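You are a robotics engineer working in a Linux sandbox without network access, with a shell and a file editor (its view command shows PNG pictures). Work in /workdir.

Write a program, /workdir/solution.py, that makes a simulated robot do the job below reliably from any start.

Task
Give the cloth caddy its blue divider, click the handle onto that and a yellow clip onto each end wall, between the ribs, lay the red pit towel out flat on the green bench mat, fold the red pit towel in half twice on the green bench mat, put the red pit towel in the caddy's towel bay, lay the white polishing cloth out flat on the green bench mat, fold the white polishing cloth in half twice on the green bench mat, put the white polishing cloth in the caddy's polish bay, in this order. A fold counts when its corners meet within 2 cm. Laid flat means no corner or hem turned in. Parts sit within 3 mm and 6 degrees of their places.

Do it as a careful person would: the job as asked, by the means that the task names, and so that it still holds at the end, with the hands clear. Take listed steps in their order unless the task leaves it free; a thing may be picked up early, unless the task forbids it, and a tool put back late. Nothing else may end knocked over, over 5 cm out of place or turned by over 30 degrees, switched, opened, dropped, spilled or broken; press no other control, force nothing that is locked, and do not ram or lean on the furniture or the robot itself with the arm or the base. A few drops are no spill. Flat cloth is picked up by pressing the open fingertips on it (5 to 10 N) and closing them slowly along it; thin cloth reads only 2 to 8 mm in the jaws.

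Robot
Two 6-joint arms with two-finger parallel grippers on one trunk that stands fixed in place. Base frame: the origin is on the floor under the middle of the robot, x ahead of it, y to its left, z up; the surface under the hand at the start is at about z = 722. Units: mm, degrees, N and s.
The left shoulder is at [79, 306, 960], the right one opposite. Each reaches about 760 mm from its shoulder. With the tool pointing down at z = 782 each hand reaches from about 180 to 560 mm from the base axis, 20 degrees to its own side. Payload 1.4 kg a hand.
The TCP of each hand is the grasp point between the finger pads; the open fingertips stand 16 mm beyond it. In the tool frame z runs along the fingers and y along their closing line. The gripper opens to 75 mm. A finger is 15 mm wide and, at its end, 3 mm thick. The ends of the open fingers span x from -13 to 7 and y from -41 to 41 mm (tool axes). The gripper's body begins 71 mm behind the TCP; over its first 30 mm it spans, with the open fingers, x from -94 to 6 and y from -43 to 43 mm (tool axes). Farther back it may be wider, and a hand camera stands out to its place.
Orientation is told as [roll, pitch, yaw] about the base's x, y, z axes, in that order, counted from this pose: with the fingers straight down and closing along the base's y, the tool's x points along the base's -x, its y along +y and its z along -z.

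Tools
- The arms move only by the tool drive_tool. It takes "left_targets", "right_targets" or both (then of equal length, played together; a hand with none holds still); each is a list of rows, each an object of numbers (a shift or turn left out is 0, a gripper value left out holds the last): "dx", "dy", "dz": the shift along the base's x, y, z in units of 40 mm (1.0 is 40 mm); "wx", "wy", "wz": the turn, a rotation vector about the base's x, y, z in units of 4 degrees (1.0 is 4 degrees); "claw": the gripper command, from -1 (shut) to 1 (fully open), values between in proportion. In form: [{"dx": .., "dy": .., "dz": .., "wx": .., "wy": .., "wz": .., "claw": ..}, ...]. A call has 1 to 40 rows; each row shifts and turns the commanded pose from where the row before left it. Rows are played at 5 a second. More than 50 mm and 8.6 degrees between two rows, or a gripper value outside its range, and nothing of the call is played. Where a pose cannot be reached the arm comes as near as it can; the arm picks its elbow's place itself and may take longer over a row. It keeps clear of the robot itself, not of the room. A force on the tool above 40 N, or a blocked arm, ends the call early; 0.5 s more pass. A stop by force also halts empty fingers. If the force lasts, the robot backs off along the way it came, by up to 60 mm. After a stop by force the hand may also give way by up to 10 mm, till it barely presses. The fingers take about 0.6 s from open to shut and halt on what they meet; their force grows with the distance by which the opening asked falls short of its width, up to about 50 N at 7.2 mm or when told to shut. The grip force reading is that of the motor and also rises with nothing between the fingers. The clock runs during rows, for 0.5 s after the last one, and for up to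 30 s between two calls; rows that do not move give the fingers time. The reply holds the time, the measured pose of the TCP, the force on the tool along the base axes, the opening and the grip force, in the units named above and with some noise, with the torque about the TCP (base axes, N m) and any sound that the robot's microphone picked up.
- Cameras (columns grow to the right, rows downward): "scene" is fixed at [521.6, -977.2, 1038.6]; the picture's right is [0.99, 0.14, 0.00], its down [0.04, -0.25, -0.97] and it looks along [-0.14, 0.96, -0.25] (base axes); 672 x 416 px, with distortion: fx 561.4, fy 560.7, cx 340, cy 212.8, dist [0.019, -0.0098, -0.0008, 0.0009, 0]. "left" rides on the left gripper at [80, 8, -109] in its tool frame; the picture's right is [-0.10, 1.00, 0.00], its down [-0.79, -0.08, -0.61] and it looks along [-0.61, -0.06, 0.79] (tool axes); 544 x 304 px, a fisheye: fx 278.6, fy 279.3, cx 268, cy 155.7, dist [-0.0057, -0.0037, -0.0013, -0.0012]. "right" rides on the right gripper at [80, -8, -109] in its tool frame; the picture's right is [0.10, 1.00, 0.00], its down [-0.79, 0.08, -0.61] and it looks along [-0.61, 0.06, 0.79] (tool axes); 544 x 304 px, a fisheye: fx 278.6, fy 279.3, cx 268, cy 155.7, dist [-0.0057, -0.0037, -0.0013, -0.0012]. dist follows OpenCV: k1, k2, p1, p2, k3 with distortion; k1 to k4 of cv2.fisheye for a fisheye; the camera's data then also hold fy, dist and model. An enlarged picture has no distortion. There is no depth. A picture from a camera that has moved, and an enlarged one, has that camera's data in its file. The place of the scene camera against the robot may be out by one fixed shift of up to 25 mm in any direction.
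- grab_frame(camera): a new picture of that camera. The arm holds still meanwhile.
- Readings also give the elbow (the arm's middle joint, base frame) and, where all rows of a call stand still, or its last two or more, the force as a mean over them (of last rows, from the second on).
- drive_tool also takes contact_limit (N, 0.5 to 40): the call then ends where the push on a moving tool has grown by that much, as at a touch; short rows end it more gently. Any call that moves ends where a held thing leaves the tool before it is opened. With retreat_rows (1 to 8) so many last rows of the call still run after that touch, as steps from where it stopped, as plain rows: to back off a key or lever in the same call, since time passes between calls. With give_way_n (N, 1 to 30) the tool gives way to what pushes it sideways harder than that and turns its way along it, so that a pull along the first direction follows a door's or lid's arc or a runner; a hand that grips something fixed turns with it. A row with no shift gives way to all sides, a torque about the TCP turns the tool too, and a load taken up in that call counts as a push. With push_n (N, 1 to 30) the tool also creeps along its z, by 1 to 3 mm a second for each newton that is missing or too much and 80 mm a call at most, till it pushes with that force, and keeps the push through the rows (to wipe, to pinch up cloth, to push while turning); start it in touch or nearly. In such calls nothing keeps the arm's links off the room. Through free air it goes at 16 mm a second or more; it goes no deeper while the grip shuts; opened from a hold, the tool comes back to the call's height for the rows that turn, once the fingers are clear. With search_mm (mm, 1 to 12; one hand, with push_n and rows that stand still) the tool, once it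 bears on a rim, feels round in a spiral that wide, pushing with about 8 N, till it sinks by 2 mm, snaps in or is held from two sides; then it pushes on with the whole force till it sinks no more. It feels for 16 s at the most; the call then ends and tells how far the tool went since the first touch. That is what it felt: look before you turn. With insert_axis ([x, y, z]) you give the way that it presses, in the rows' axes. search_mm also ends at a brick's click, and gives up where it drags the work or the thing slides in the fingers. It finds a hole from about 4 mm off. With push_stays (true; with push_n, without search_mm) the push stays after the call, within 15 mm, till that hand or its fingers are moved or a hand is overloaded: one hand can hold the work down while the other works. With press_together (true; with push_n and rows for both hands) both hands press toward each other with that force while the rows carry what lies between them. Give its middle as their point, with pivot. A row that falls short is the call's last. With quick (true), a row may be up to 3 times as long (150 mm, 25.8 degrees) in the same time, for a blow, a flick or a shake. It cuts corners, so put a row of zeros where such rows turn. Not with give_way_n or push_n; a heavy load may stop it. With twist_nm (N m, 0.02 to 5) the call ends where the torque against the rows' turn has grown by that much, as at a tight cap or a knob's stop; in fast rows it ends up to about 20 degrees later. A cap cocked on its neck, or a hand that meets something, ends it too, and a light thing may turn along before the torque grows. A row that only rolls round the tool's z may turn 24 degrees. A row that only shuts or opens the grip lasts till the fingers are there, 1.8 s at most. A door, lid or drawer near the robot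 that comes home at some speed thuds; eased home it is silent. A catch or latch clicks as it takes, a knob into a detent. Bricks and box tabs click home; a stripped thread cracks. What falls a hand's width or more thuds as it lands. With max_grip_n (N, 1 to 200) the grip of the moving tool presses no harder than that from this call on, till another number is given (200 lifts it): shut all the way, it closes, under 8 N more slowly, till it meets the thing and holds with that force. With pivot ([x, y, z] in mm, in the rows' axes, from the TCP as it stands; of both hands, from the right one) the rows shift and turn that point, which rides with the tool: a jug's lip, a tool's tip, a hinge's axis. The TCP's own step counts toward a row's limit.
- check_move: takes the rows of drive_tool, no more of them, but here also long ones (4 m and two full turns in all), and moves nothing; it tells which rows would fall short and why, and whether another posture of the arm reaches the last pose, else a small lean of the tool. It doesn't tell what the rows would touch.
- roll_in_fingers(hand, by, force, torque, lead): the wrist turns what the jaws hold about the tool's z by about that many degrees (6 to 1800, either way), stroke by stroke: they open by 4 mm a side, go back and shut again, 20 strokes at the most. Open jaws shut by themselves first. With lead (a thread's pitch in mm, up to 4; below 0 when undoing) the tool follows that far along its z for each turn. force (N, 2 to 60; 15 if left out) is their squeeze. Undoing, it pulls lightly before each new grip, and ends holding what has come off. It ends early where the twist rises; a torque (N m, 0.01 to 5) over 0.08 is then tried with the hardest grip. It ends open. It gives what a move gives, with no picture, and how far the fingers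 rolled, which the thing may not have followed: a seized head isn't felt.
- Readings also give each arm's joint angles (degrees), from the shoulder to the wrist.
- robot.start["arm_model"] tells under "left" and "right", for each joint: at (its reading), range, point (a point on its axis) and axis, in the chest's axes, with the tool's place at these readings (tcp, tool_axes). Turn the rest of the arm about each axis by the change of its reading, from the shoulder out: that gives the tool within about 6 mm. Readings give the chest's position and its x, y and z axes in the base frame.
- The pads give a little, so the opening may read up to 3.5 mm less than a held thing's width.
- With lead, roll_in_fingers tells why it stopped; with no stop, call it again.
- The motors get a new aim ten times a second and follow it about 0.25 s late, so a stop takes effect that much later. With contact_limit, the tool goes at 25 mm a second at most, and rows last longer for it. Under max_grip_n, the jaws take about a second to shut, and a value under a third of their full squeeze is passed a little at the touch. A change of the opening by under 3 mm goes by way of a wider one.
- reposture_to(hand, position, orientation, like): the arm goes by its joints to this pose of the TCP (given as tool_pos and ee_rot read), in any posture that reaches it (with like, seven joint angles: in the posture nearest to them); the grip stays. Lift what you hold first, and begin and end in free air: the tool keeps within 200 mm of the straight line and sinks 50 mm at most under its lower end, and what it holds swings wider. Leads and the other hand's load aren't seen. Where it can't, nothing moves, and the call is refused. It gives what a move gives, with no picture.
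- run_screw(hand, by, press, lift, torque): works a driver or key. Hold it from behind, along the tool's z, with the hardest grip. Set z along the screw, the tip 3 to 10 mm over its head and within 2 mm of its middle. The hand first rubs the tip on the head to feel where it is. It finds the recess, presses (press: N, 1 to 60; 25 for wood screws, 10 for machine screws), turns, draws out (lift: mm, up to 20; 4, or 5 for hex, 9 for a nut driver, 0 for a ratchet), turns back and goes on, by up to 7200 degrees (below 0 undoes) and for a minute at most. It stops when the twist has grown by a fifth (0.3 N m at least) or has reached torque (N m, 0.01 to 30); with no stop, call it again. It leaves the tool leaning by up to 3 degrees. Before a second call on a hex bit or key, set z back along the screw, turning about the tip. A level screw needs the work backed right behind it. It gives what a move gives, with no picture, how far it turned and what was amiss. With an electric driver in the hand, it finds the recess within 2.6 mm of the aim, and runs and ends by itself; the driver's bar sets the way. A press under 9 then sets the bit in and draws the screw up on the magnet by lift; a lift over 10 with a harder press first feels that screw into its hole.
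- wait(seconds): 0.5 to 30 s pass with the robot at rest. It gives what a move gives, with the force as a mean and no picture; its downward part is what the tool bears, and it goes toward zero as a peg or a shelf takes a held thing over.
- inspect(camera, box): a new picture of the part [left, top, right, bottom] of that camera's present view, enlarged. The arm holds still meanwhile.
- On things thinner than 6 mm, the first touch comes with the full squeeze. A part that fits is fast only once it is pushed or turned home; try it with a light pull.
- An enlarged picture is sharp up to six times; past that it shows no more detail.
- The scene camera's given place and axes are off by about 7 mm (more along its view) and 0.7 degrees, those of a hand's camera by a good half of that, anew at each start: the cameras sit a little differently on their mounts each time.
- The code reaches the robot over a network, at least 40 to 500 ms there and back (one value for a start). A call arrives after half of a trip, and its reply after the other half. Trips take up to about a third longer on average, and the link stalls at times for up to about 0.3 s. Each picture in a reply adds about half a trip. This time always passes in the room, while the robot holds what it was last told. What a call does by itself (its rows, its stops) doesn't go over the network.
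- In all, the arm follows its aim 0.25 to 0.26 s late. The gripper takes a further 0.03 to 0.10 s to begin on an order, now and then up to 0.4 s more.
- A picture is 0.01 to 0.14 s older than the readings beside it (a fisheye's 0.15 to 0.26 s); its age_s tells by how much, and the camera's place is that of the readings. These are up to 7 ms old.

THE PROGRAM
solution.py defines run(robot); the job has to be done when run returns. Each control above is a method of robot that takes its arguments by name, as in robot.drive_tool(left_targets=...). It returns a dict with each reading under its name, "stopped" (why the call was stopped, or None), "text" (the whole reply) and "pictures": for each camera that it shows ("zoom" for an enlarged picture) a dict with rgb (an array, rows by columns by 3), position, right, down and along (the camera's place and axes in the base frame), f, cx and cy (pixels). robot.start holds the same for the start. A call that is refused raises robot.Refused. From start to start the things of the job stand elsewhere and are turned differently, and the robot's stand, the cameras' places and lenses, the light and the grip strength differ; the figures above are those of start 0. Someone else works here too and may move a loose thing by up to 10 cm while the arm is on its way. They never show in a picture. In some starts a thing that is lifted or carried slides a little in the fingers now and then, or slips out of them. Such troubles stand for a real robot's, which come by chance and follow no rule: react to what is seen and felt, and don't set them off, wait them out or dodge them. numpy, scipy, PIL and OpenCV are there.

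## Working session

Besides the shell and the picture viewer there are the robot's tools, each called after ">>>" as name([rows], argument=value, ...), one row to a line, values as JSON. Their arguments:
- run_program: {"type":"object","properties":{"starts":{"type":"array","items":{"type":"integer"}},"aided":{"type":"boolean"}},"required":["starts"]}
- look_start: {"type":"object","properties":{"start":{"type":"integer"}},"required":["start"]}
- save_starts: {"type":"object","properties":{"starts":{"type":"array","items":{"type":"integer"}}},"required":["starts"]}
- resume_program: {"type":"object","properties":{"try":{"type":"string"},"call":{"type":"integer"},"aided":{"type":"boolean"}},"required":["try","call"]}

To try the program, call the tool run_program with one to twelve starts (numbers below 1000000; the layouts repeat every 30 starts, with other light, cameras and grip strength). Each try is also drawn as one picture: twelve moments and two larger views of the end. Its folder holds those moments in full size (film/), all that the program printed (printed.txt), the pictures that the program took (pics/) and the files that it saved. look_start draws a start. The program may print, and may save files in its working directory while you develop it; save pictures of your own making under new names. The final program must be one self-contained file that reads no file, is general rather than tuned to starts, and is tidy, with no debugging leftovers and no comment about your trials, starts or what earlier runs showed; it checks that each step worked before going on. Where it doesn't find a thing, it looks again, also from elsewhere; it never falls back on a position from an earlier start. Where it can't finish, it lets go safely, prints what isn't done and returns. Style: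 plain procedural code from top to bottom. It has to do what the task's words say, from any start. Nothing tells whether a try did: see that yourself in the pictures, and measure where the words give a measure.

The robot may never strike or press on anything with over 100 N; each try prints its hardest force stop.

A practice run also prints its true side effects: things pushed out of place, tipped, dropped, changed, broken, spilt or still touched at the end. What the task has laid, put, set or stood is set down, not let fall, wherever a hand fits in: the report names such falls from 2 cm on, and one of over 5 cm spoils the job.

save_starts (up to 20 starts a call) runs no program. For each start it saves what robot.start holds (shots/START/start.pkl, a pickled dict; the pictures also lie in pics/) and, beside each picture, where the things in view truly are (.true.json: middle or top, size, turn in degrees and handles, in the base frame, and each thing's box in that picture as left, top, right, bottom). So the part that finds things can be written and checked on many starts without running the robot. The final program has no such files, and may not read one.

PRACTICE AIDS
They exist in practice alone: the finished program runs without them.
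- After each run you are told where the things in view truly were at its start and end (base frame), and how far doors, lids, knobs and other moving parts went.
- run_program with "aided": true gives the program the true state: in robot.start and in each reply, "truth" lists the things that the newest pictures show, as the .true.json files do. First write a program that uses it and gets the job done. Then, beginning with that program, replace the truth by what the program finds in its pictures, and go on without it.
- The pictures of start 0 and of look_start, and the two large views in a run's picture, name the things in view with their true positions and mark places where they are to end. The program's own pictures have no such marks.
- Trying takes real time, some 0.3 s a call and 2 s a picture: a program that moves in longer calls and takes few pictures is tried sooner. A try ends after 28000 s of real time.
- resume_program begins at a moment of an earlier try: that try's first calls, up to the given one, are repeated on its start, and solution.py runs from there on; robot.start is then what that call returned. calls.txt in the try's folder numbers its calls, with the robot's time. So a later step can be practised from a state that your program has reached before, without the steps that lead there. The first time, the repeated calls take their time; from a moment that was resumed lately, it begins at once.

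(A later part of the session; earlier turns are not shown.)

```bash
cd /workdir; for s in 240 241 246 247 257 265 272 280 282 294; do echo "##### $s"; grep -E "=====|STACK (stowed|fold|settled)|placed|Error|TROUBLE|END|LATE" runs/028_start$s/log.txt | cut -c1-150 | grep -v "===== \(divider\|handle\|clip -1\)"; done
```

```text
##### 240
73 ===== mounted divider 119.0
99 ===== mounted handle 160.8
126 ===== mounted clip 202.7
126 ===== clip 1 202.7
160 ===== mounted clip 254.9
160 ===== begin red 254.9
168 placed [([33, 14, 12], 4.1)] own [[43, -170, 1], [215, -271, 1], [275, -21, 7], [30, 26, 3]]
175 placed [([-95, 130, 16], 3.7), ([-94, -118, 17], 4.3)] own [[110, 150, 3], [121, -109, 3], [-92, -120, 14], [-68, 133, 11]]
178 ===== fold red 313.1 (-5, -11)
190 placed [([13, 126, 21], 5.3), ([14, -107, 19], 4.3)] own [[-84, 142, 4], [-93, -117, 3], [-94, -120, 14], [-88, 137, 16]]
201 ===== fold2 367.5 51 [56, 56, 9, 1.7, 8]
207 placed [([-32, -77, 29], 6.7)] own [[-74, -67, 48], [-88, -117, 3], [-78, -125, 14], [-79, -94, 51]] [ 3.1 -1.7 -4.6]
208 STACK fold gap 12 (8,-9)(9,-4)(-3,-4) z [ 3  9 15 23] 0.26
216 placed [([96, 240, 34], 9.6)] own [[52, 237, 43], [66, 225, 12], [71, 217, 23], [52, 222, 43]]
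217 STACK stowed gap 20 (12,4)(9,13)(-6,13) z [ 5  8 14 23] 0.27
219 STACK settled gap 20 (12,4)(9,13)(-6,13) z [ 5  8 14 23] 0.27
219 ===== done 418.9
219 ===== begin white 418.9
227 placed [([-77, 20, 14], 2.6)] own [[-178, -140, -1], [-92, -253, -1], [-21, -157, 1], [-87, 41, 1]]
236 placed [([69, 98, 23], 2.2), ([69, -90, 19], 2.2)] own [[-107, 114, 1], [-60, -121, 1], [8, -60, 1], [85, 153, 33]]
245 placed [([-95, 127, 16], 2.0), ([-98, -113, 17], 2.4)] own [[-91, 136, 1], [-102, -122, 1], [119, -125, 4], [124, 129, 1]]
262 ===== fold white 549.7 (-2, -9)
279 placed [([13, 125, 12], 2.9), ([17, -107, 13], 2.4)] own [[-88, 141, 1], [-84, -118, 2], [-106, -104, 1], [-74, 151, 1]]
292 ===== fold2 625.7 40 [56, 56, 4.5, 1, 8]
297 placed [([-53, -72, 22], 3.2)] own [[-105, -66, 23], [-105, -99, 3], [-106, -104, 1], [-98, -55, 40]] [-1.1 -1.2 -3.8]
298 STACK fold gap 15 (-5,-1)(2,-2)(-13,-1) z [ 1  3 17 15] 0.26
317 placed [([-75, 317, 15], 4.3)] own [[-146, 252, 34], [-141, 247, 16], [-150, 247, 5], [-146, 270, 32]]
318 STACK stowed gap 25 (0,-8)(-6,-4)(-25,-4) z [ 4 17 35 32] 0.21
320 STACK settled gap 25 (0,-8)(-6,-4)(-25,-4) z [ 4 17 35 32] 0.21
320 ===== done 705.8
323 END sim 710.6 real 1907.37 cpu 22.09
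##### 241
66 ===== mounted divider 104.8
95 ===== mounted handle 147.3
133 ===== mounted clip 212.2
133 ===== clip 1 212.2
162 ===== mounted clip 253.4
162 ===== begin white 253.4
168 placed [([-80, 17, 15], 4.0)] own [[-78, 18, 8], [-118, -1, 7], [-91, -197, 7], [46, -79, 1]]
178 placed [([-50, 109, 16], 3.1), ([-48, -97, 18], 2.5)] own [[54, 141, 10], [-65, 115, 7], [-54, -118, 28], [161, -47, 1]]
186 placed [([-39, 114, 22], 3.4), ([-43, -103, 18], 3.0)] own [[62, 161, 1], [-41, 119, 9], [-54, -118, 8], [143, -58, 1]]
194 placed [([112, 98, 23], 2.3), ([114, -89, 21], 2.4)] own [[116, 96, 9], [-128, 122, 1], [-93, -130, 9], [121, -98, 4]]
239 ===== fold white 466.4 (-2, -9)
252 placed [([64, 123, 15], 2.3), ([65, -107, 10], 10.1)] own [[-37, 140, 9], [-47, 135, 4], [-33, -120, 10], [-49, -116, 2]]
264 ===== fold2 524.2 40 [56, 56, 4.5, 1, 8]
272 placed [([2, -79, 23], 3.6)] own [[-42, -93, 25], [-42, -116, 23], [-40, -116, 8], [-49, -115, 2]] [-1.6 -1.2 -3.2]
273 STACK fold gap 13 (1,-8)(6,-7)(-7,-6) z [ 2  8 16 20] 0.24
283 placed [([-110, 251, 16], 3.6)] own [[-38, 190, 18], [-21, 196, 13], [-23, 202, 7], [-29, 193, 3]]
284 STACK stowed gap 18 (-9,-6)(-3,-9)(3,7) z [ 3  6 12 14] 0.22
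286 STACK settled gap 18 (-9,-6)(-3,-9)(3,7) z [ 3  6 12 14] 0.22
286 ===== done 583.5
286 ===== begin red 583.5
294 placed [([50, 12, 12], 3.9)] own [[127, -169, 1], [196, -282, 1], [296, -45, 4], [49, 24, 2]]
301 placed [([-47, 129, 19], 4.2), ([-45, -115, 18], 3.7)] own [[160, 144, 3], [170, -115, 3], [-32, -116, 7], [-32, 139, 12]]
318 ===== fold red 673.3 (-5, -11)
333 placed [([64, 124, 19], 9.3), ([66, -107, 18], 4.5)] own [[-43, 136, 3], [-41, -121, 3], [-47, -119, 12], [-34, 138, 18]]
361 ===== fold2 768.4 51 [56, 56, 9, 1.7, 8]
367 placed [([15, -81, 31], 9.1)] own [[-50, -89, 37], [-37, -123, 3], [-32, -133, 13], [-29, -124, 38]] [-0.1 -1.8 -3.5]
368 STACK fold gap 19 (11,-4)(15,-10)(2,4) z [ 3  9 12 21] 0.27
376 placed [([88, 235, 26], 15.1)] own [[48, 242, 50], [52, 229, 18], [55, 217, 27], [61, 218, 34]]
377 STACK stowed gap 25 (11,2)(16,-1)(-6,11) z [ 5  8 11 26] 0.27
379 STACK settled gap 25 (11,2)(16,-1)(-6,11) z [ 5  8 11 26] 0.27
379 ===== done 816.6
382 END sim 821.2 real 2115.43 cpu 28.56
##### 246
73 ===== mounted divider 102.2
101 ===== mounted handle 139.3
153 ===== mounted clip 217.8
153 ===== clip 1 217.8
233 ===== mounted clip 355.5
233 ===== begin red 355.5
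241 placed [([24, 14, 13], 3.9)] own [[32, -170, 1], [195, -281, 1], [264, -36, 8], [25, 17, 2]]
248 placed [([-90, 132, 14], 3.4), ([-92, -115, 17], 4.0)] own [[102, 157, 3], [125, -101, 4], [-90, -124, 10], [-48, 129, 8]]
268 placed [([62, 124, 22], 9.3), ([68, -112, 17], 4.1)] own [[-135, 142, 4], [-136, -117, 3], [57, -122, 7], [50, 129, 10]]
271 ===== fold red 466.2 (-5, -11)
283 placed [([16, 127, 22], 6.3), ([17, -106, 19], 4.2)] own [[-85, 137, 12], [-82, -120, 8], [-96, -111, 3], [-70, 145, 8]]
295 ===== fold2 526.9 51 [56, 56, 9, 1.7, 8]
300 placed [([-41, -71, 29], 7.7)] own [[-96, -68, 49], [-93, -115, 8], [-97, -110, 3], [-71, -62, 52]] [-1.0 -0.7 -4.6]
301 STACK fold gap 22 (5,-5)(7,1)(-12,-10) z [ 3  8 17 22] 0.26
309 placed [([94, 243, 30], 10.0)] own [[53, 227, 49], [64, 224, 40], [64, 221, 18], [63, 240, 47]]
310 STACK stowed gap 16 (9,1)(11,9)(-5,6) z [ 5 12 15 23] 0.24
312 STACK settled gap 16 (9,1)(11,9)(-5,6) z [ 5 12 15 23] 0.24
312 ===== done 572.1
312 ===== begin white 572.1
320 placed [([-80, 18, 11], 2.4)] own [[-159, -170, 1], [-3, -242, -1], [-25, -90, 1], [-62, 32, 3]]
329 placed [([-88, 100, 19], 3.0), ([-91, -87, 15], 2.6)] own [[-103, -98, 1], [107, -11, 3], [14, 124, 1], [-48, 135, 11]]
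348 placed [([60, 111, 21], 3.7), ([65, -101, 17], 2.3)] own [[-151, -97, 1], [74, -109, 2], [67, 123, 11], [-121, 137, 1]]
409 ===== fold white 817.8 (-2, -9)
421 placed [([14, 125, 15], 2.0), ([17, -110, 7], 9.4)] own [[-88, -127, 4], [-98, -116, 1], [-86, 143, 3], [-92, 131, 1]]
434 ===== fold2 875.8 40 [56, 56, 4.5, 1, 8]
444 placed [([-47, -81, 19], 3.4)] own [[-90, -119, 4], [-98, -115, 1], [-84, -94, 46], [-94, -87, 41]] [-1.2 -1.5 -6.7]
445 STACK fold gap 14 (4,-8)(0,2)(-4,3) z [ 1  4 18 17] 0.26
455 placed [([-72, 312, 15], 3.1)] own [[-136, 225, 3], [-100, 266, 4], [-141, 241, 8], [-135, 224, 12]]
456 STACK stowed gap 60 (43,40)(46,38)(29,45) z [5 3 9 7] 0.23
458 STACK settled gap 60 (43,40)(46,38)(29,45) z [5 3 9 7] 0.23
458 ===== done 933.5
461 END sim 937.9 real 2467.76 cpu 37.83
##### 247
68 ===== mounted divider 107.4
92 ===== mounted handle 144.0
146 ===== mounted clip 254.6
146 ===== clip 1 254.6
195 ===== mounted clip 340.6
195 ===== begin white 340.6
201 placed [([-83, 23, 13], 3.0)] own [[-179, -126, -1], [-84, -244, -1], [-35, -146, 1], [-78, 40, 1]]
223 placed [([100, 104, 23], 2.7), ([98, -95, 21], 4.1)] own [[-55, -108, 1], [99, -114, 1], [114, 110, 1], [-82, 122, 1]]
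232 placed [([-48, 119, 15], 2.1), ([-54, -107, 19], 3.0)] own [[-56, -113, 11], [162, -133, 0], [170, 123, 4], [-41, 122, 1]]
251 ===== fold white 501.8 (-2, -9)
260 placed [([63, 127, 14], 2.4), ([64, -108, 13], 2.7)] own [[-36, -126, 4], [-59, -113, 2], [-46, 144, 1], [-51, 132, 2]]
272 ===== fold2 557.9 40 [56, 56, 4.5, 1, 8]
278 placed [([-8, -79, 24], 3.7)] own [[-58, -111, 5], [-59, -111, 3], [-37, -55, 51], [-40, -103, 44]] [-1.8 -2.7 -1.8]
279 STACK fold gap 36 (-1,0)(21,-18)(-7,5) z [ 3  5 20 19] 0.27
298 placed [([-53, 127, 16], 3.1), ([-54, -112, 19], 3.3)] own [[-56, 165, 27], [62, 5, 32], [-60, -81, 38], [-6, 60, 8]]
307 placed [([-49, 123, 15], 3.2), ([-54, -115, 18], 4.5)] own [[-61, 138, 36], [71, 12, 4], [-52, -81, 35], [-27, 61, 7]]
336 placed [([92, 114, 23], 2.9), ([92, -101, 21], 2.1)] own [[91, -107, 4], [108, 142, 8], [-48, 121, 1], [-124, -81, 1]]
345 placed [([94, 112, 22], 3.5), ([92, -100, 20], 2.0)] own [[95, -108, 5], [92, 142, 19], [-25, 109, 1], [-99, -86, 1]]
353 placed [([104, 105, 21], 2.9), ([106, -94, 22], 3.6)] own [[113, -106, 29], [89, 115, 24], [-61, 110, 1], [-71, -116, 1]]
421 ===== fold white 972.4 (-2, -9)
429 placed [([65, 125, 11], 10.0), ([64, -109, 12], 2.4)] own [[-47, -122, 10], [-50, 133, 1], [-39, 138, 3], [-49, -116, 10]]
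441 ===== fold2 1024.2 40 [56, 56, 4.5, 1, 8]
448 placed [([3, -88, 24], 3.1)] own [[-48, -120, 3], [-45, -71, 38], [-47, -88, 32], [-47, -115, 4]] [-1.2 -4.3 -1.6]
449 STACK fold gap 13 (-5,-1)(-2,-3)(-13,1) z [ 2  4 19 20] 0.26
466 placed [([-78, 314, 17], 9.1)] own [[-150, 262, 9], [-146, 265, 32], [-148, 249, 27], [-150, 262, 20]]
467 STACK stowed gap 19 (-1,0)(13,-1)(-6,-4) z [ 9 19 28 32] 0.23
469 STACK settled gap 19 (-1,0)(13,-1)(-6,-4) z [ 9 19 28 32] 0.23
469 ===== done 1102.9
469 ===== begin red 1102.9
477 placed [([38, 12, 11], 4.3)] own [[64, -206, 1], [98, -230, 26], [266, -78, 1], [32, 26, 5]]
485 placed [([-44, 116, 18], 4.2), ([-47, -102, 17], 4.9)] own [[156, 130, 3], [146, -127, 4], [-34, -124, 7], [-18, 123, 11]]
506 ===== fold red 1198.2 (-5, -11)
515 placed [([64, 124, 20], 9.8), ([63, -107, 19], 4.5)] own [[-44, 136, 3], [-42, -122, 3], [-44, -123, 10], [-38, 136, 11]]
527 ===== fold2 1255.1 51 [56, 56, 9, 1.7, 8]
533 placed [([18, -85, 29], 6.8)] own [[-19, -53, 41], [-35, -126, 3], [-26, -132, 10], [-38, -105, 47]] [ 0.2 -3.4 -5.3]
534 STACK fold gap 12 (6,-8)(9,4)(-1,0) z [ 3  8 12 21] 0.27
542 placed [([98, 241, 34], 8.7)] own [[64, 243, 63], [63, 226, 35], [74, 231, 48], [57, 227, 58]]
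543 STACK stowed gap 24 (9,-11)(3,9)(-7,7) z [ 5 11 10 22] 0.25
545 STACK settled gap 24 (9,-11)(3,9)(-7,7) z [ 5 11 10 22] 0.25
545 ===== done 1303.0
548 END sim 1307.9 real 3450.15 cpu 73.63
##### 257
75 ===== mounted divider 115.7
101 ===== mounted handle 156.6
133 ===== mounted clip 205.4
133 ===== clip 1 205.4
185 ===== mounted clip 293.8
185 ===== begin white 293.8
193 placed [([-57, 20, 15], 2.7)] own [[-163, -139, 1], [-19, -239, -1], [-19, -113, 1], [-56, 39, 1]]
205 placed [([-96, 125, 16], 1.9), ([-99, -112, 18], 2.5)] own [[-97, 129, 0], [-104, -129, 1], [120, -130, 5], [122, 124, 1]]
222 ===== fold white 390.0 (-2, -9)
237 placed [([-21, 126, 11], 2.5), ([-20, -109, 11], 2.6)] own [[-125, 136, 5], [-120, -123, 2], [-144, -118, 1], [-133, 139, 8]]
249 ===== fold2 447.1 40 [56, 56, 4.5, 1, 8]
254 placed [([-93, -80, 23], 3.2)] own [[-130, -78, 7], [-146, -108, 3], [-144, -118, 1], [-137, -78, 42]] [-0.7 -2.1 -2.6]
255 STACK fold gap 41 (-10,2)(-38,-15)(-24,-4) z [ 1  3 15 35] 0.26
265 placed [([-74, 311, 21], 3.5)] own [[-111, 235, 32], [-149, 266, 32], [-145, 224, 11], [-122, 242, 35]]
266 STACK stowed gap 44 (-44,1)(-13,-26)(-26,-10) z [14 33 36 21] 0.22
268 STACK settled gap 44 (-44,1)(-13,-26)(-26,-10) z [14 33 36 21] 0.22
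268 ===== done 505.8
268 ===== begin red 505.8
276 placed [([41, 15, 18], 4.4)] own [[86, -171, 1], [125, -266, 26], [267, -67, 2], [36, 19, 5]]
285 placed [([-99, 124, 15], 3.9), ([-99, -106, 15], 4.3)] own [[104, 148, 7], [110, -111, 4], [-88, -124, 17], [-69, 126, 8]]
288 ===== fold red 569.0 (-5, -11)
302 placed [([-22, 127, 19], 9.9), ([-23, -108, 19], 4.2)] own [[-133, 135, 3], [-129, -123, 3], [-135, -121, 13], [-123, 136, 17]]
323 ===== fold2 651.3 51 [56, 56, 9, 1.7, 8]
333 placed [([-71, -84, 31], 8.2)] own [[-127, -82, 41], [-122, -128, 3], [-121, -131, 9], [-118, -106, 51]] [ 0.6 -3.9 -3.1]
334 STACK fold gap 20 (4,-1)(16,-12)(0,0) z [ 3  8 12 23] 0.26
342 placed [([99, 237, 31], 8.0)] own [[51, 239, 38], [69, 225, 7], [58, 224, 18], [56, 220, 39]]
343 STACK stowed gap 23 (3,10)(12,13)(-10,20) z [ 5  8 13 23] 0.25
345 STACK settled gap 23 (3,10)(12,13)(-10,20) z [ 5  8 13 23] 0.25
345 ===== done 713.5
348 END sim 718.1 real 1958.11 cpu 30.94
##### 265
71 ===== mounted divider 110.8
102 ===== mounted handle 156.5
133 ===== mounted clip 203.6
133 ===== clip 1 203.6
182 ===== mounted clip 288.0
182 ===== begin white 288.0
190 placed [([-71, 17, 13], 1.7)] own [[-195, -186, -1], [-102, -293, -1], [48, -153, 1], [-78, 22, 4]]
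199 placed [([50, 102, 23], 2.7), ([57, -100, 21], 2.1)] own [[-139, 128, 1], [-132, -107, 1], [41, -92, 5], [80, 117, 12]]
250 placed [([-97, 127, 12], 2.2), ([-99, -111, 18], 2.6)] own [[-86, 134, 0], [-103, -118, 1], [118, -128, 1], [122, 121, 5]]
267 ===== fold white 513.5 (-2, -9)
282 placed [([8, 125, 12], 2.1), ([9, -106, 10], 2.1)] own [[-90, 150, 5], [-105, -106, 4], [-101, -121, 7], [-112, 133, 5]]
302 ===== fold2 587.2 40 [56, 56, 4.5, 1, 8]
311 placed [([-51, -86, 24], 4.5)] own [[-106, -99, 46], [-100, -120, 4], [-102, -122, 3], [-112, -92, 42]] [-0.7 -1.9 -2.1]
312 STACK fold gap 19 (-1,-1)(9,4)(-6,15) z [ 3  4  9 12] 0.27
329 placed [([-113, 255, 17], 3.8)] own [[-22, 204, 14], [-30, 201, 7], [-26, 192, 12], [-31, 203, 20]]
330 STACK stowed gap 14 (-10,4)(-13,-6)(-11,2) z [11  7  8 15] 0.24
332 STACK settled gap 14 (-10,4)(-13,-6)(-11,2) z [11  7  8 15] 0.24
332 ===== done 661.0
332 ===== begin red 661.0
340 placed [([43, 11, 16], 4.0)] own [[47, -208, 1], [139, -266, 35], [276, -69, 1], [42, 15, 3]]
356 placed [([57, 46, 28], 3.7), ([51, -34, 25], 7.2)] own [[-22, -15, 64], [-120, -97, 2], [-141, 55, 9], [46, 50, 13]]
364 placed [([-99, 131, 12], 4.6), ([-97, -108, 18], 3.8)] own [[110, -122, 6], [114, 134, 11], [-93, 141, 12], [-85, -112, 8]]
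367 ===== fold red 791.3 (-5, -11)
378 placed [([10, 122, 20], 6.8), ([16, -101, 19], 4.2)] own [[-97, -114, 3], [-77, 139, 3], [-87, 143, 6], [-86, -113, 12]]
402 ===== fold2 863.9 51 [56, 56, 9, 1.7, 8]
408 placed [([-45, -69, 31], 7.8)] own [[-101, -118, 3], [-85, -55, 57], [-93, -62, 55], [-100, -114, 11]] [ 0.2 -1.4 -2.8]
409 STACK fold gap 23 (-4,-1)(5,-1)(-18,1) z [ 3 11 18 27] 0.27
417 placed [([93, 241, 30], 9.2)] own [[63, 220, 24], [53, 245, 41], [53, 234, 48], [57, 228, 32]]
418 STACK stowed gap 31 (-5,7)(-3,12)(-26,17) z [ 5 11 17 26] 0.25
420 STACK settled gap 31 (-5,7)(-3,12)(-26,17) z [ 5 11 17 26] 0.25
420 ===== done 911.5
423 END sim 916.5 real 2328.03 cpu 39.16
##### 272
76 ===== mounted divider 119.6
100 ===== mounted handle 159.8
131 ===== mounted clip 209.0
131 ===== clip 1 209.0
164 ===== mounted clip 258.5
164 ===== begin red 258.5
172 placed [([56, 13, 15], 4.4)] own [[102, -168, 1], [195, -272, 1], [264, -26, 1], [48, 14, 2]]
181 placed [([-91, 107, 19], 4.3), ([-94, -93, 19], 3.6)] own [[75, 155, 6], [106, -97, 4], [-82, -101, 6], [-84, 143, 19]]
219 ===== fold red 400.4 (-5, -11)
227 placed [([22, 122, 23], 4.7), ([14, -106, 18], 3.9)] own [[-77, 142, 3], [-95, -115, 3], [-98, -116, 8], [-81, 141, 11]]
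240 ===== fold2 453.2 51 [56, 56, 9, 1.7, 8]
247 placed [([-25, -79, 31], 7.8)] own [[-59, -75, 59], [-74, -127, 3], [-71, -126, 9], [-66, -82, 57]] [-1.3  0.6 -2.5]
248 STACK fold gap 14 (-1,-3)(5,1)(-9,-2) z [ 3  9 14 26] 0.26
256 placed [([92, 237, 22], 13.5)] own [[52, 247, 49], [71, 223, 5], [53, 220, 16], [49, 216, 19]]
257 STACK stowed gap 24 (1,15)(3,21)(-16,18) z [ 5 22 29 38] 0.26
259 STACK settled gap 24 (1,15)(3,21)(-16,18) z [ 5 22 29 38] 0.26
259 ===== done 504.7
259 ===== begin white 504.7
267 placed [([-82, 22, 13], 2.6)] own [[-159, -161, 1], [-109, -258, -1], [-33, -173, 1], [-84, 39, 2]]
276 placed [([-100, 136, 16], 2.5), ([-106, -119, 18], 2.1)] own [[45, 20, 2], [-107, -144, 30], [41, 45, 5], [-113, 178, 37]]
284 placed [([84, 89, 20], 2.5), ([87, -76, 21], 2.7)] own [[94, -90, 25], [-127, -65, 20], [93, -85, 15], [124, 125, 25]]
300 placed [([-91, 91, 17], 3.1), ([-88, -78, 21], 3.8)] own [[-103, 99, 1], [-100, -79, 6], [93, -70, 5], [36, 148, 1]]
310 placed [([64, 128, 22], 2.4), ([62, -119, 19], 9.2)] own [[-137, 137, 1], [-143, -109, 1], [66, -128, 4], [63, 128, 1]]
340 ===== fold white 760.6 (-2, -9)
351 placed [([18, 124, 12], 1.9), ([18, -112, 12], 2.4)] own [[-85, 135, 6], [-83, -120, 3], [-107, -124, 1], [-105, 134, 7]]
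375 ===== fold2 831.9 40 [56, 56, 4.5, 1, 8]
384 placed [([-57, -86, 23], 3.4)] own [[-110, -87, 36], [-104, -116, 4], [-107, -125, 1], [-105, -78, 44]] [-1.2 -2.9 -2.9]
385 STACK fold gap 17 (-9,-3)(-1,0)(-15,7) z [ 1  4 20  9] 0.27
407 placed [([-80, 314, 16], 3.9)] own [[-150, 241, 39], [-143, 245, 21], [-150, 234, 16], [-83, 234, 23]]
408 STACK stowed gap 25 (-10,-6)(-7,0)(-24,-5) z [16 21 39 44] 0.23
410 STACK settled gap 25 (-10,-6)(-7,0)(-24,-5) z [16 21 39 44] 0.23
410 ===== done 917.3
413 END sim 922.1 real 2415.6 cpu 32.3
##### 280
67 ===== mounted divider 106.7
92 ===== mounted handle 144.9
116 ===== mounted clip 180.3
116 ===== clip 1 180.3
159 ===== mounted clip 261.7
159 ===== begin red 261.7
167 placed [([20, 14, 12], 3.9)] own [[25, -203, 1], [113, -269, 36], [255, -74, 4], [21, 26, 2]]
176 placed [([-99, 127, 19], 2.3), ([-92, -115, 18], 3.7)] own [[101, 147, 6], [123, -109, 4], [-80, -120, 7], [-69, 139, 9]]
185 ===== fold red 333.4 (-5, -11)
195 placed [([14, 127, 20], 3.9), ([14, -107, 19], 4.5)] own [[-93, 135, 3], [-85, -123, 3], [-90, -125, 8], [-100, 133, 11]]
207 ===== fold2 384.4 51 [56, 56, 9, 1.7, 8]
213 placed [([-20, -82, 31], 7.1)] own [[-63, -81, 57], [-66, -129, 3], [-66, -133, 8], [-68, -90, 55]] [-0.3 -2.3 -2.5]
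214 STACK fold gap 16 (4,0)(9,-3)(-7,-2) z [ 3  9 35 43] 0.24
230 placed [([57, 101, 22], 5.2), ([51, -94, 27], 5.5)] own [[65, -141, 25], [45, 97, 14], [54, 111, 30], [2, -98, 27]]
240 placed [([73, 128, 20], 6.4), ([82, -119, 18], 8.6)] own [[64, -144, 15], [-11, 60, 9], [58, 133, 2], [22, -34, 21]]
248 placed [([69, 103, 21], 3.6), ([72, -95, 19], 4.9)] own [[76, -106, 3], [56, 113, 12], [-83, 62, 12], [36, 12, 46]]
273 placed [([-93, 122, 15], 8.7), ([-95, -109, 15], 6.1)] own [[-85, 177, 2], [29, 4, 8], [-109, -118, 3], [-88, 126, 21]]
282 placed [([-88, 94, 21], 6.3), ([-92, -88, 17], 3.9)] own [[-64, 129, 3], [-80, -91, 8], [64, 4, 37], [-87, 94, 43]]
298 placed [([61, 111, 17], 4.2), ([69, -101, 17], 4.8)] own [[-138, 119, 7], [59, 120, 8], [78, -114, 7], [-109, -54, 11]]
305 placed [([-82, 115, 22], 5.4), ([-92, -108, 17], 3.7)] own [[-75, 129, 5], [-78, -120, 8], [114, -103, 3], [37, 134, 3]]
312 placed [([-98, 120, 16], 9.0), ([-95, -107, 17], 4.2)] own [[39, 176, 30], [110, -59, 10], [-84, -123, 5], [-80, 128, 9]]
364 placed [([59, 124, 17], 3.9), ([65, -114, 18], 4.4)] own [[-116, 145, 4], [-149, -110, 3], [65, -121, 26], [48, 130, 6]]
417 placed [([56, 127, 16], 4.0), ([62, -115, 18], 4.3)] own [[58, 132, 10], [50, -119, 7], [-151, -98, 7], [-79, 148, 7]]
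424 placed [([56, 121, 16], 4.1), ([63, -114, 18], 4.4)] own [[-63, 160, 3], [-147, -82, 3], [56, -124, 6], [46, 127, 7]]
467 placed [([54, 123, 17], 3.8), ([64, -114, 19], 4.2)] own [[55, 130, 5], [54, -122, 9], [-138, -84, 3], [-38, 152, 3]]
470 LATE
470 END sim 1229.8 real 3547.28 cpu 51.25
##### 282
71 ===== mounted divider 106.1
96 ===== mounted handle 143.6
130 ===== mounted clip 190.3
130 ===== clip 1 190.3
166 ===== mounted clip 240.7
166 ===== begin red 240.7
174 placed [([47, 16, 12], 4.1)] own [[122, -168, 1], [199, -266, 1], [293, -31, 3], [50, 25, 2]]
181 placed [([-48, 130, 14], 3.4), ([-48, -109, 17], 3.5)] own [[159, 146, 6], [170, -112, 4], [-36, -115, 6], [-36, 141, 8]]
198 ===== fold red 326.6 (-5, -11)
215 placed [([67, 124, 24], 6.3), ([63, -104, 19], 4.2)] own [[-33, 144, 3], [-38, -114, 3], [-40, -120, 8], [-36, 137, 15]]
226 ===== fold2 382.5 51 [56, 56, 9, 1.7, 8]
235 placed [([21, -84, 30], 6.5)] own [[-13, -72, 55], [-28, -119, 3], [-24, -130, 7], [-21, -125, 39]] [-1.1 -5.3 -3.6]
236 STACK fold gap 12 (11,-4)(12,-2)(5,-3) z [ 3  7 12 24] 0.26
244 placed [([103, 240, 31], 9.4)] own [[62, 239, 58], [69, 222, 12], [72, 212, 34], [61, 220, 47]]
245 STACK stowed gap 16 (15,5)(8,12)(4,13) z [ 5  6 11 22] 0.27
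247 STACK settled gap 16 (15,5)(8,12)(4,13) z [ 5  6 11 22] 0.27
247 ===== done 432.1
247 ===== begin white 432.1
255 placed [([-77, 18, 12], 2.2)] own [[-148, -170, 0], [-50, -260, -1], [81, -56, 1], [-34, 24, 1]]
264 placed [([-56, 120, 24], 8.4), ([-61, -109, 17], 3.2)] own [[-62, -113, 13], [32, -149, 1], [86, 96, 2], [-8, 120, 1]]
275 placed [([107, 113, 23], 2.4), ([108, -103, 18], 2.1)] own [[-75, -147, 3], [96, -97, 2], [116, 115, 6], [-127, 103, 13]]
321 ===== fold white 628.2 (-2, -9)
335 placed [([69, 123, 17], 2.0), ([64, -106, 10], 2.4)] own [[-51, -113, 6], [-49, -115, 6], [-35, 142, 1], [-36, 144, 8]]
346 ===== fold2 688.5 40 [56, 56, 4.5, 1, 8]
351 placed [([3, -79, 24], 2.5)] own [[-40, -120, 6], [-50, -114, 6], [-44, -45, 21], [-43, -78, 45]] [ 1.5 -1.2 -1.9]
352 STACK fold gap 46 (6,-10)(5,-4)(-40,-7) z [ 6  5 12 36] 0.26
362 placed [([-110, 252, 18], 4.3)] own [[-32, 192, 16], [-35, 188, 16], [-39, 192, 15], [-34, 208, 25]]
363 STACK stowed gap 23 (-4,-4)(-22,-5)(-6,0) z [11 11 20 12] 0.24
365 STACK settled gap 23 (-4,-4)(-22,-5)(-6,0) z [11 11 20 12] 0.24
365 ===== done 744.9
368 END sim 749.3 real 2042.37 cpu 26.53
##### 294
76 ===== mounted divider 107.4
104 ===== mounted handle 150.7
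155 ===== mounted clip 226.2
155 ===== clip 1 226.2
206 ===== mounted clip 308.7
206 ===== begin red 308.7
214 placed [([56, 18, 19], 4.5)] own [[88, -168, 1], [163, -275, 1], [260, -36, 1], [46, 16, 5]]
223 placed [([-90, 109, 20], 4.2), ([-93, -97, 20], 4.6)] own [[101, 137, 3], [105, -119, 4], [-74, -113, 22], [-78, 126, 17]]
254 ===== fold red 440.5 (-5, -11)
266 placed [([-16, 123, 21], 8.1), ([-21, -109, 18], 3.9)] own [[-122, 136, 6], [-129, -122, 3], [-134, -116, 12], [-114, 140, 13]]
286 ===== fold2 513.1 51 [56, 56, 9, 1.7, 8]
291 placed [([-73, -83, 31], 7.7)] own [[-127, -69, 44], [-130, -124, 3], [-123, -128, 11], [-124, -102, 54]] [-0.4 -2.4 -3.0]
292 STACK fold gap 14 (4,-7)(10,-4)(-3,1) z [ 3  9 15 23] 0.27
300 placed [([96, 241, 32], 7.8)] own [[50, 237, 18], [70, 243, 5], [66, 234, 12], [55, 229, 17]]
301 STACK stowed gap 22 (10,3)(14,16)(4,22) z [ 5  8 10 19] 0.25
303 STACK settled gap 22 (10,3)(14,16)(4,22) z [ 5  8 10 19] 0.25
303 ===== done 559.8
303 ===== begin white 559.8
309 placed [([-68, 17, 13], 3.5)] own [[-166, -130, 1], [-59, -237, -1], [47, -83, 1], [-67, 33, 1]]
319 placed [([45, 97, 22], 8.6), ([45, -93, 19], 2.4)] own [[-185, 114, -1], [-126, -135, 1], [36, -87, 1], [48, 157, 22]]
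352 ===== fold white 683.6 (-2, -9)
360 placed [([-18, 127, 15], 2.1), ([-20, -111, 11], 2.4)] own [[-131, 141, 1], [-135, -117, 3], [-132, -115, 1], [-119, 142, 1]]
379 ===== fold2 747.9 40 [56, 56, 4.5, 1, 8]
385 placed [([-80, -81, 22], 3.2)] own [[-121, -89, 46], [-129, -113, 4], [-131, -114, 2], [-105, -58, 38]] [-0.6 -2.8 -4.4]
386 STACK fold gap 12 (-1,-2)(11,-1)(4,-11) z [ 1  3  1 11] 0.26
407 placed [([68, 91, 25], 3.7), ([66, -75, 18], 2.1)] own [[-6, -50, 33], [58, 96, 63], [60, 113, 54], [18, -39, 26]]
416 placed [([70, 98, 20], 2.9), ([73, -86, 21], 5.9)] own [[67, -66, 34], [32, 88, 45], [63, 106, 10], [61, -43, 61]]
431 placed [([45, 80, 17], 3.9), ([50, -73, 19], 3.3)] own [[44, 83, 27], [42, -103, 11], [-83, -15, 2], [-113, 108, 1]]
441 placed [([39, 107, 20], 1.7), ([44, -101, 20], 2.6)] own [[67, -98, 17], [-168, -71, 10], [-162, 120, 10], [66, 96, 19]]
491 placed [([-97, 119, 15], 2.3), ([-98, -108, 16], 2.4)] own [[-107, -122, 2], [-103, 126, 1], [120, 117, 8], [100, -136, 1]]
509 ===== fold white 1130.0 (-2, -9)
539 placed [([-20, 122, 12], 3.0), ([-19, -106, 10], 10.0)] own [[-111, -126, 3], [-120, 130, 6], [-114, 139, 1], [-122, -117, 7]]
551 ===== fold2 1219.4 40 [56, 56, 4.5, 1, 8]
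561 placed [([-70, -83, 23], 3.4)] own [[-113, -122, 5], [-123, -81, 35], [-109, -52, 18], [-118, -119, 5]] [-3.3 -1.5 -3.3]
562 STACK fold gap 18 (3,-5)(0,5)(-11,6) z [ 3  3 20 32] 0.24
579 placed [([-76, 314, 18], 6.6)] own [[-151, 258, 19], [-147, 256, 33], [-139, 268, 34], [-151, 261, 15]]
580 STACK stowed gap 13 (3,0)(5,-4)(-7,-8) z [15 19 33 33] 0.21
582 STACK settled gap 13 (3,0)(5,-4)(-7,-8) z [15 19 33 33] 0.21
582 ===== done 1294.2
585 END sim 1298.2 real 3372.95 cpu 52.4
```

```bash
cd /workdir; for s in 269 273; do echo "##### $s"; awk '/===== clip 1/{f=1} f' runs/028_start$s/log.txt | grep -v "locate\|spot" | cut -c1-170 | head -n 48; done
```

```text
##### 269
140 ===== clip 1 233.1
145 fit clip 0.94 err [-0.3 -0.1  0.4] 0.29 tilt 0 0.0
145 carry left clip cost 5.95 w 36.0 tilt 32.0 [0.0 1.9 3.1] [ 395.3 -100.5  733.0]
145 carry left clip cost 14.91 w 36.0 tilt 54.0 [ 0.0 12.1 -1.6] [688.6  47.0 761.0]
148 fit clip 1.0 err [-0.8  0.1  1.0] -0.09 tilt 0 0.0
149 line [-0.8 -0.0]
150 fit clip 1.0 err [-1.1  0.0  1.2] -0.18 tilt 0 0.0
150 line [-0.4  0.2]
150 before grip clip felt [ 3.9 -3.3 20.2] true [ 1.1 -0.0 -1.2] 0.0 0
151 at grip [-0.3  0.5  2.0] [0.8, 0.5, 2.7]
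152 closed 35.5
155 fit clip 1.0 err [-0.3  1.6  1.8] -0.45 tilt 0 2.11
160 fit clip 1.0 err [0.6 1.4 3.1] -0.86 tilt 0 0.0
161 line [ 0.7 -1.3]
162 fit clip 1.0 err [1.1 0.8 2.6] -1.02 tilt 0 0.0
162 line [-0.4 -1.4]
162 before grip clip felt [ 1.8 -6.8 28.9] true [-1.1 -0.8 -2.6] 11.0 0
163 at grip [-3.0  2.8 -2.0] [-1.5, 5.5, 1.9]
164 closed 34.9
165 seat [177.9  -0.5 761.0]
167 fit clip 1.0 err [0.6 0.9 1.1] -0.85 tilt 0 1.1
169 line [0.9 5.5]
170 line [0.6 2.5]
171 line [ 0.4 -0.9]
172 line [0.2 0.1]
172 above clip felt [ 2.2 -1.1 22.2] true [ 0.1 -1.5 23.0] -1.0 1
174 dipped clip felt [-0.6 -1.3 13.0] true [-1.9 -1.5 14.0] -1.0 1
175 peck clip felt [-0.5 -1.0 10.8  0.7  1.4] true [-1.9 -1.5 13.0] -1.0 1
176 peck clip felt [ 0.7 -1.5 10.5  1.2  2.5] true [-0.9 -1.5 13.0] -1.0 1
177 peck clip felt [ 2.1 -1.8  9.9  0.5  4.1] true [ 0.1 -1.5 13.0] -2.0 2
178 lower 8 [ 0.7 -0.8  6.8] [-11.1, 4.4, 11.5]
179 lower 8 [ 0.5 -1.8  6.5] [-10.0, 4.9, 11.7]
179 pushed clip felt [ 1.5 -2.7  6.5] true [ 0.1 -2.5 11.0] 1.0 1
180 TEXT whole_job>mount>mount>insert>feel_in>send ['stopped in row 9 (left hand): the arm was blocked; the commanded pose is now the measured one']
180 peck clip felt [ 3.4 -1.5  9.7  0.0  2.5] true [ 1.1 -3.5 11.0] 1.0 1
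181 tug [ 3.4 -1.5  9.7] [ 3.3 -2.8 10.5]
182 released clip felt 0 true [-0.9 -1.5  7.0] -1.0 23
183 line [-1.6  0.5]
184 line [-1.5  0.6]
185 line [-1.2  0.8]
187 TEXT whole_job>mount>mount>made_fast>press_home>send ['stopped in row 7 (left hand): the arm was blocked (hand on something outside); the commanded pose is now the me
187 press [8.5 3.9 1.3] [0.8, 0.4, 1.6]
188 pressed clip felt 0 true [-0.5 -2.0  7.0] -2.0 23
193 fit clip 0.58 err [0.2 0.8 0.5] 3.08 tilt 23 4.46
194 line [-3.3 -3.0]
195 line [-3.3 -0.9]
196 line [-2.4 -0.3]
197 line [-2.3 -0.5]
##### 273
177 ===== clip 1 360.7
182 fit clip 0.75 err [-0.4 -0.0  0.6] -0.73 tilt 0 0.0
182 carry right clip cost 3.15 w 11.0 tilt -16.0 [-0.6  0.0 -2.9] [ 295.3 -106.5  733.0]
182 carry left clip cost 5.95 w 36.0 tilt 32.0 [0.0 1.9 3.1] [591.0  40.9 761.0]
185 fit clip 0.88 err [-0.4  0.8  0.6] -0.11 tilt 0 0.0
186 line [-2.4 -0.7]
187 line [-0.8 -0.9]
188 fit clip 0.89 err [-0.3  0.8  0.5] -0.33 tilt 0 0.01
188 line [-2.3  1.1]
189 line [-1.2  3.1]
190 line [0.1 0.3]
191 fit clip 0.79 err [-0.3  0.8  0.5] -0.99 tilt 0 0.02
191 line [-0.1 -2.3]
192 line [-0.4 -0.7]
193 fit clip 0.91 err [-0.8  1.0  0.4] -0.82 tilt 0 0.03
193 line [-0.2  1.0]
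193 before grip clip felt [ 2.8  6.2 23.6] true [ 0.8 -1.0 -0.4] 42.0 0
194 at grip [0.4 4.2 1.9] [-2.7, -4.9, 1.6]
195 closed 10.2
198 fit clip 1.0 err [-2.8  1.2  1.2] -0.22 tilt 1 1.33
203 fit clip 1.0 err [-0.6  1.8  1.3] -0.35 tilt 0 0.01
204 line [-3.7  1.3]
205 line [-3.3  0.9]
206 line [-1.6  0.8]
207 fit clip 1.0 err [-0.3  2.0  1.3] -0.42 tilt 0 0.01
207 line [-2.4  0.5]
208 line [-1.7  0.3]
209 line [-1.4  0.3]
210 fit clip 1.0 err [-0.6  1.6  1.0] -0.45 tilt 0 0.01
210 line [-2.0  0.2]
211 line [-2.0  0.0]
212 line [-0.9 -0.0]
213 fit clip 1.0 err [-0.4  1.8  1.2] -0.47 tilt 0 0.02
213 line [-0.7 -0.0]
213 before grip clip felt [ 2.7 -4.6 20.5] true [ 0.4 -1.8 -1.2] -89.0 0
214 at grip [-0.5  0.0 -0.4] [-0.7, 0.3, 2.5]
215 closed 35.0
216 seat [178.5   2.0 761.0]
218 fit clip 0.64 err [1.6 3.5 1.6] -0.46 tilt 1 1.2
220 line [-2.5  1.6]
221 line [-1.3  2.2]
222 line [-0.1  0.4]
223 line [-0.8  0.3]
223 above clip felt [ 1.2 -0.3 20.1] true [ 1.5  1.1 19.0] 0.0 1
225 dipped clip felt [-0.5  0.2 12.7] true [-0.6  2.1 13.0] 0.0 0
226 peck clip felt [-0.2  0.2 10.9  0.6 -0.2] true [-0.6  2.1 12.0] 0.0 0
227 peck clip felt [-0.3  0.3 10.7 -1.6 -0.4] true [-0.6  2.1 12.0] 0.0 1
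228 peck clip felt [-0.8 -0.9 10.8 -3.6 -0.7] true [-0.6  2.1 11.0] 0.0 1
```

```bash
cd /workdir; awk '/===== clip 1/{f=1} f' runs/028_start273/log.txt | grep -v "locate\|spot\| line " | cut -c1-150 | sed -n 26,62p; cat src/e18.py | tail -30; for s in 240 241 246 247 257 265 272 280 282 294; do echo "## $s"; grep -E "STACK seen|gap" runs/028_start$s/log.txt | grep -v "stowed\|settled\|STACK fold" | cut -c1-130; done
```

```text
228 peck clip felt [-0.8 -0.9 10.8 -3.6 -0.7] true [-0.6  2.1 11.0] 0.0 1
229 peck clip felt [-0.8 -1.0 10.9 -5.1  0.3] true [-0.6  2.1 11.0] 0.0 1
230 peck clip felt [-1.1 -1.4 10.8 -6.7  1.4] true [-0.6  2.1 11.0] 0.0 2
231 peck clip felt [-1.3 -0.3 10.9 -5.4  3.9] true [-0.6  3.1 12.0] 0.0 2
232 peck clip felt [-0.5  5.9 11.4 -4.1  6.4] true [-0.7  8.1 12.0] 0.0 2
233 peck clip felt [-1.0  5.7 11.1 -3.5  3.9] true [-0.7  8.1 12.0] 0.0 1
234 peck clip felt [-1.1  0.3 11.0 -2.4  1.4] true [-0.6  4.1 12.0] 0.0 1
235 peck clip felt [-0.9  1.1 10.8  0.1  1.0] true [-0.6  4.1 12.0] 0.0 1
236 peck clip felt [-0.7  0.9 10.8  2.6 -0.2] true [-0.6  4.1 12.0] 0.0 1
237 peck clip felt [-0.3  1.0 10.2  5.1 -1.2] true [ 0.4  3.1 11.0] 0.0 1
238 peck clip felt [-0.4  1.2 10.3  7.6 -2.3] true [ 0.4  3.1 12.0] 0.0 1
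239 peck clip felt [-0.7 -0.2 10.1  8.0 -4.8] true [ 0.4  3.1 11.0] 0.0 2
240 peck clip felt [-0.9 -0.7 10.1  8.8 -6.8] true [ 0.4  2.1 11.0] 0.0 2
241 peck clip felt [-0.5 -1.7  9.8  9.8 -8.3] true [ 0.5  1.1 11.0] 0.0 2
242 lower 8 [-0.2 -0.6  9.6] [3.4, -1.0, 10.4]
242 pushed clip felt [-0.3 -1.5  9.6] true [ 0.5  1.1 11.0] 0.0 1
243 peck clip felt [-1.1 -2.2  9.4  0.0  1.6] true [-0.5  1.1 11.0] -1.0 1
244 peck clip felt [-1.2 -2.2  9.3  0.9  4.0] true [-0.5  1.1 11.0] -1.0 0
245 peck clip felt [-1.2 -1.3  9.4  1.9  6.4] true [-0.6  2.1 12.0] -1.0 0
246 peck clip felt [-0.8  2.5  9.4  2.9  7.9] true [-0.6  6.1 11.0] -1.0 0
247 peck clip felt [-0.8  2.7  9.3  3.5  7.8] true [ 0.4  6.1 11.0] -1.0 0
248 peck clip felt [-0.9  3.8  9.3  4.1  5.3] true [ 0.4  6.1 11.0] -1.0 1
249 peck clip felt [-0.3  3.5  8.9  4.7  2.8] true [ 0.4  6.1 11.0] -1.0 1
250 peck clip felt [-0.5  2.4  9.0  4.7  0.3] true [ 0.4  5.1 11.0] 0.0 1
251 peck clip felt [-0.7  0.8  8.6  4.9 -2.2] true [ 0.4  5.1 11.0] 0.0 2
252 released clip felt 0 true [0.4 4.1 9.0] -1.0 3
260 press [  3.8 -10.9  -4.0] [-0.7, -0.1, 9.0]
261 pressed clip felt 0 true [0.5 4.0 5.0] -1.0 17
266 fit clip 0.67 err [ 0.3  0.3 -0.9] -0.14 tilt 17 3.53
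273 press [ 7.6 -4.6 -7.4] [-3.1, 4.5, 6.7]
274 pressed clip felt 0 true [0.5 4.0 5.0] -1.0 16
279 fit clip 0.69 err [ 0.4 -0.0 -1.0] -0.23 tilt 16 3.88
284 press [ 1.5 -2.4 -4.0] [-4.0, 3.6, 16.5]
285 pressed clip felt 0 true [0.5 3.0 3.0] -2.0 12
290 fit clip 0.75 err [0.4 0.4 0.1] 0.17 tilt 12 5.45
298 TEXT whole_job>mount>mount>made_fast>press_home>send ['stopped in row 11 (left hand): the arm was blocked (hand on something outside); the command
298 press [ 1.1 -3.3 -0.6] [-3.2, 1.4, 5.5]
LIMIT=3900
class Late(Exception): pass
def late(t):
    if time.time()-T0>t or MOCK and S['reply']['time_s']>900: raise Late()
def draw(n,shape):
    late(3450);log('--- op',n,S['reply']['time_s'])
_mount,_put_away=mount,put_away
def mount(h,n,e=0): log('=====',n,e,S['reply']['time_s']);_mount(h,n,e)
def put_away(cloth):
    if START%2: cloth=POLISHER if cloth is TOWEL else TOWEL
    log('===== begin',cloth['colour'],S['reply']['time_s']);_put_away(cloth);note_stack(cloth,'settled');log('===== done',S['reply']['time_s'])
_fold_twice=fold_twice
def fold_twice(cloth,shape):
    late(3550);shape,gap=_fold_twice(cloth,shape);V[cloth['colour']]=n=V.get(cloth['colour'],0)+1;log('GAP',float(gap))
    return shape,(0 if MOCK or gap<(23 if n==1 else 32) or gap<45 and time.time()-T0>2900 else gap)
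def main(robot):
    V.update(draw=draw)
    try: whole_job(robot)
    except Late: log('LATE')
## 240
211 STACK seen gap 12 (8,-9)(9,-4)(-3,-4) z [ 3  9 15 23] 0.26 est 14 (-3,1)(6,-8)(9,-7)(-2,-3)(9,-7)(8,-6) stroke (-2,2)
304 STACK seen gap 15 (-5,-1)(3,-2)(-11,3) z [ 1  3 14 10] 0.26 est 17 (1,1)(0,2)(6,-6)(-9,2)(6,-6)(0,-2) stroke (8,-4)
312 STACK seen gap 15 (-3,-1)(10,-7)(-4,-3) z [ 1  3 13 11] 0.26 est 15 (1,1)(1,2)(11,-9)(-2,0)(11,-9)(-3,-2) stroke (2,0)
## 241
278 STACK seen gap 9 (1,-8)(7,-6)(0,-3) z [ 2  7 12 14] 0.25 est 13 (-1,1)(1,-7)(9,-9)(2,1)(9,-9)(-2,0) stroke (0,2)
371 STACK seen gap 19 (11,-4)(15,-10)(2,4) z [ 3  9 12 21] 0.27 est 22 (9,0)(8,-2)(16,-14)(3,5)(16,-14)(2,4) stroke (0,0)
## 246
304 STACK seen gap 22 (5,-5)(7,1)(-12,-10) z [ 3  8 17 22] 0.26 est 21 (2,2)(7,-3)(6,-8)(-12,-8)(9,-3)(8,-1) stroke (6,0)
450 STACK seen gap 14 (4,-8)(3,4)(-1,5) z [1 3 9 9] 0.26 est 11 (0,1)(0,-5)(4,2)(-2,6)(4,2)(0,5) stroke (-2,-6)
## 247
454 STACK seen gap 12 (-5,-1)(0,-2)(-10,5) z [ 1  3 16 17] 0.26 est 17 (3,0)(3,-6)(4,3)(-5,3)(3,-6)(-9,5) stroke (8,-10)
461 STACK seen gap 9 (-1,-5)(5,-8)(0,-7) z [ 2  3 16 19] 0.25 est 13 (3,0)(3,-7)(8,-9)(4,-7)(8,-9)(-2,0) stroke (-2,6)
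537 STACK seen gap 12 (6,-8)(9,4)(-1,0) z [ 3  8 12 21] 0.27 est 14 (-2,2)(6,-10)(8,-1)(-1,-1)(8,1)(7,4) stroke (-2,2)
## 257
260 STACK seen gap 24 (-10,2)(-19,-15)(-6,-5) z [ 1  3 14 12] 0.26 est 4 (-3,1)(-4,-1)(-3,-2)(-6,-2)(-3,-3)(-4,-2) stroke (2,2)
337 STACK seen gap 20 (4,-1)(16,-12)(0,0) z [ 3  8 12 23] 0.26 est 21 (3,2)(5,-3)(15,-14)(1,1)(15,-14)(0,1) stroke (0,0)
## 265
317 STACK seen gap 20 (-1,-1)(10,4)(-6,16) z [ 2  4  7 11] 0.27 est 21 (7,0)(5,-2)(10,3)(-4,16)(10,3)(-6,16) stroke (12,-12)
324 STACK seen gap 14 (0,-3)(13,1)(8,3) z [ 2  4  6 12] 0.25 est 7 (7,0)(7,-4)(14,-2)(12,2)(14,-2)(9,2) stroke (-2,0)
412 STACK seen gap 23 (-4,-1)(5,-1)(-18,1) z [ 3 11 18 27] 0.27 est 22 (-4,-6)(-4,1)(7,-4)(-15,0)(7,-4)(4,-1) stroke (0,0)
## 272
251 STACK seen gap 14 (-1,-3)(5,1)(-9,-2) z [ 3  9 14 26] 0.26 est 13 (0,3)(1,-4)(4,-1)(-9,1)(4,-1)(1,1) stroke (0,0)
393 STACK seen gap 16 (-9,-3)(0,0)(-14,8) z [ 1  4 18  8] 0.27 est 17 (-3,2)(-3,-5)(2,-2)(-13,9)(2,-2)(0,1) stroke (10,-6)
402 STACK seen gap 13 (-3,-6)(8,-4)(-4,0) z [ 1  4 15 10] 0.26 est 14 (-3,2)(-2,-6)(9,-6)(-3,1)(9,-6)(8,-3) stroke (0,0)
## 280
## 282
239 STACK seen gap 12 (11,-4)(12,-2)(5,-3) z [ 3  7 12 24] 0.26 est 11 (1,2)(8,-3)(11,-3)(6,1)(11,-3)(10,-2) stroke (-4,2)
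357 STACK seen gap 14 (6,-10)(6,-3)(-5,-1) z [5 5 6 6] 0.26 est 10 (0,3)(1,-7)(5,-4)(-4,1)(5,-4)(-2,0) stroke (2,0)
## 294
295 STACK seen gap 14 (4,-7)(10,-4)(-3,1) z [ 3  9 15 23] 0.27 est 13 (3,1)(5,-9)(12,-7)(0,-1)(12,-7)(10,-5) stroke (0,0)
567 STACK seen gap 21 (4,-4)(16,11)(19,8) z [ 2  3  6 18] 0.26 est 28 (1,1)(0,-5)(24,6)(23,12)(24,6)(17,10) stroke (-20,-6)
574 STACK seen gap 10 (-2,-3)(-1,7)(-1,1) z [ 2  3  8 21] 0.23 est 12 (1,1)(-2,-6)(4,-3)(4,5)(4,-3)(0,6) stroke (-4,-4)
```

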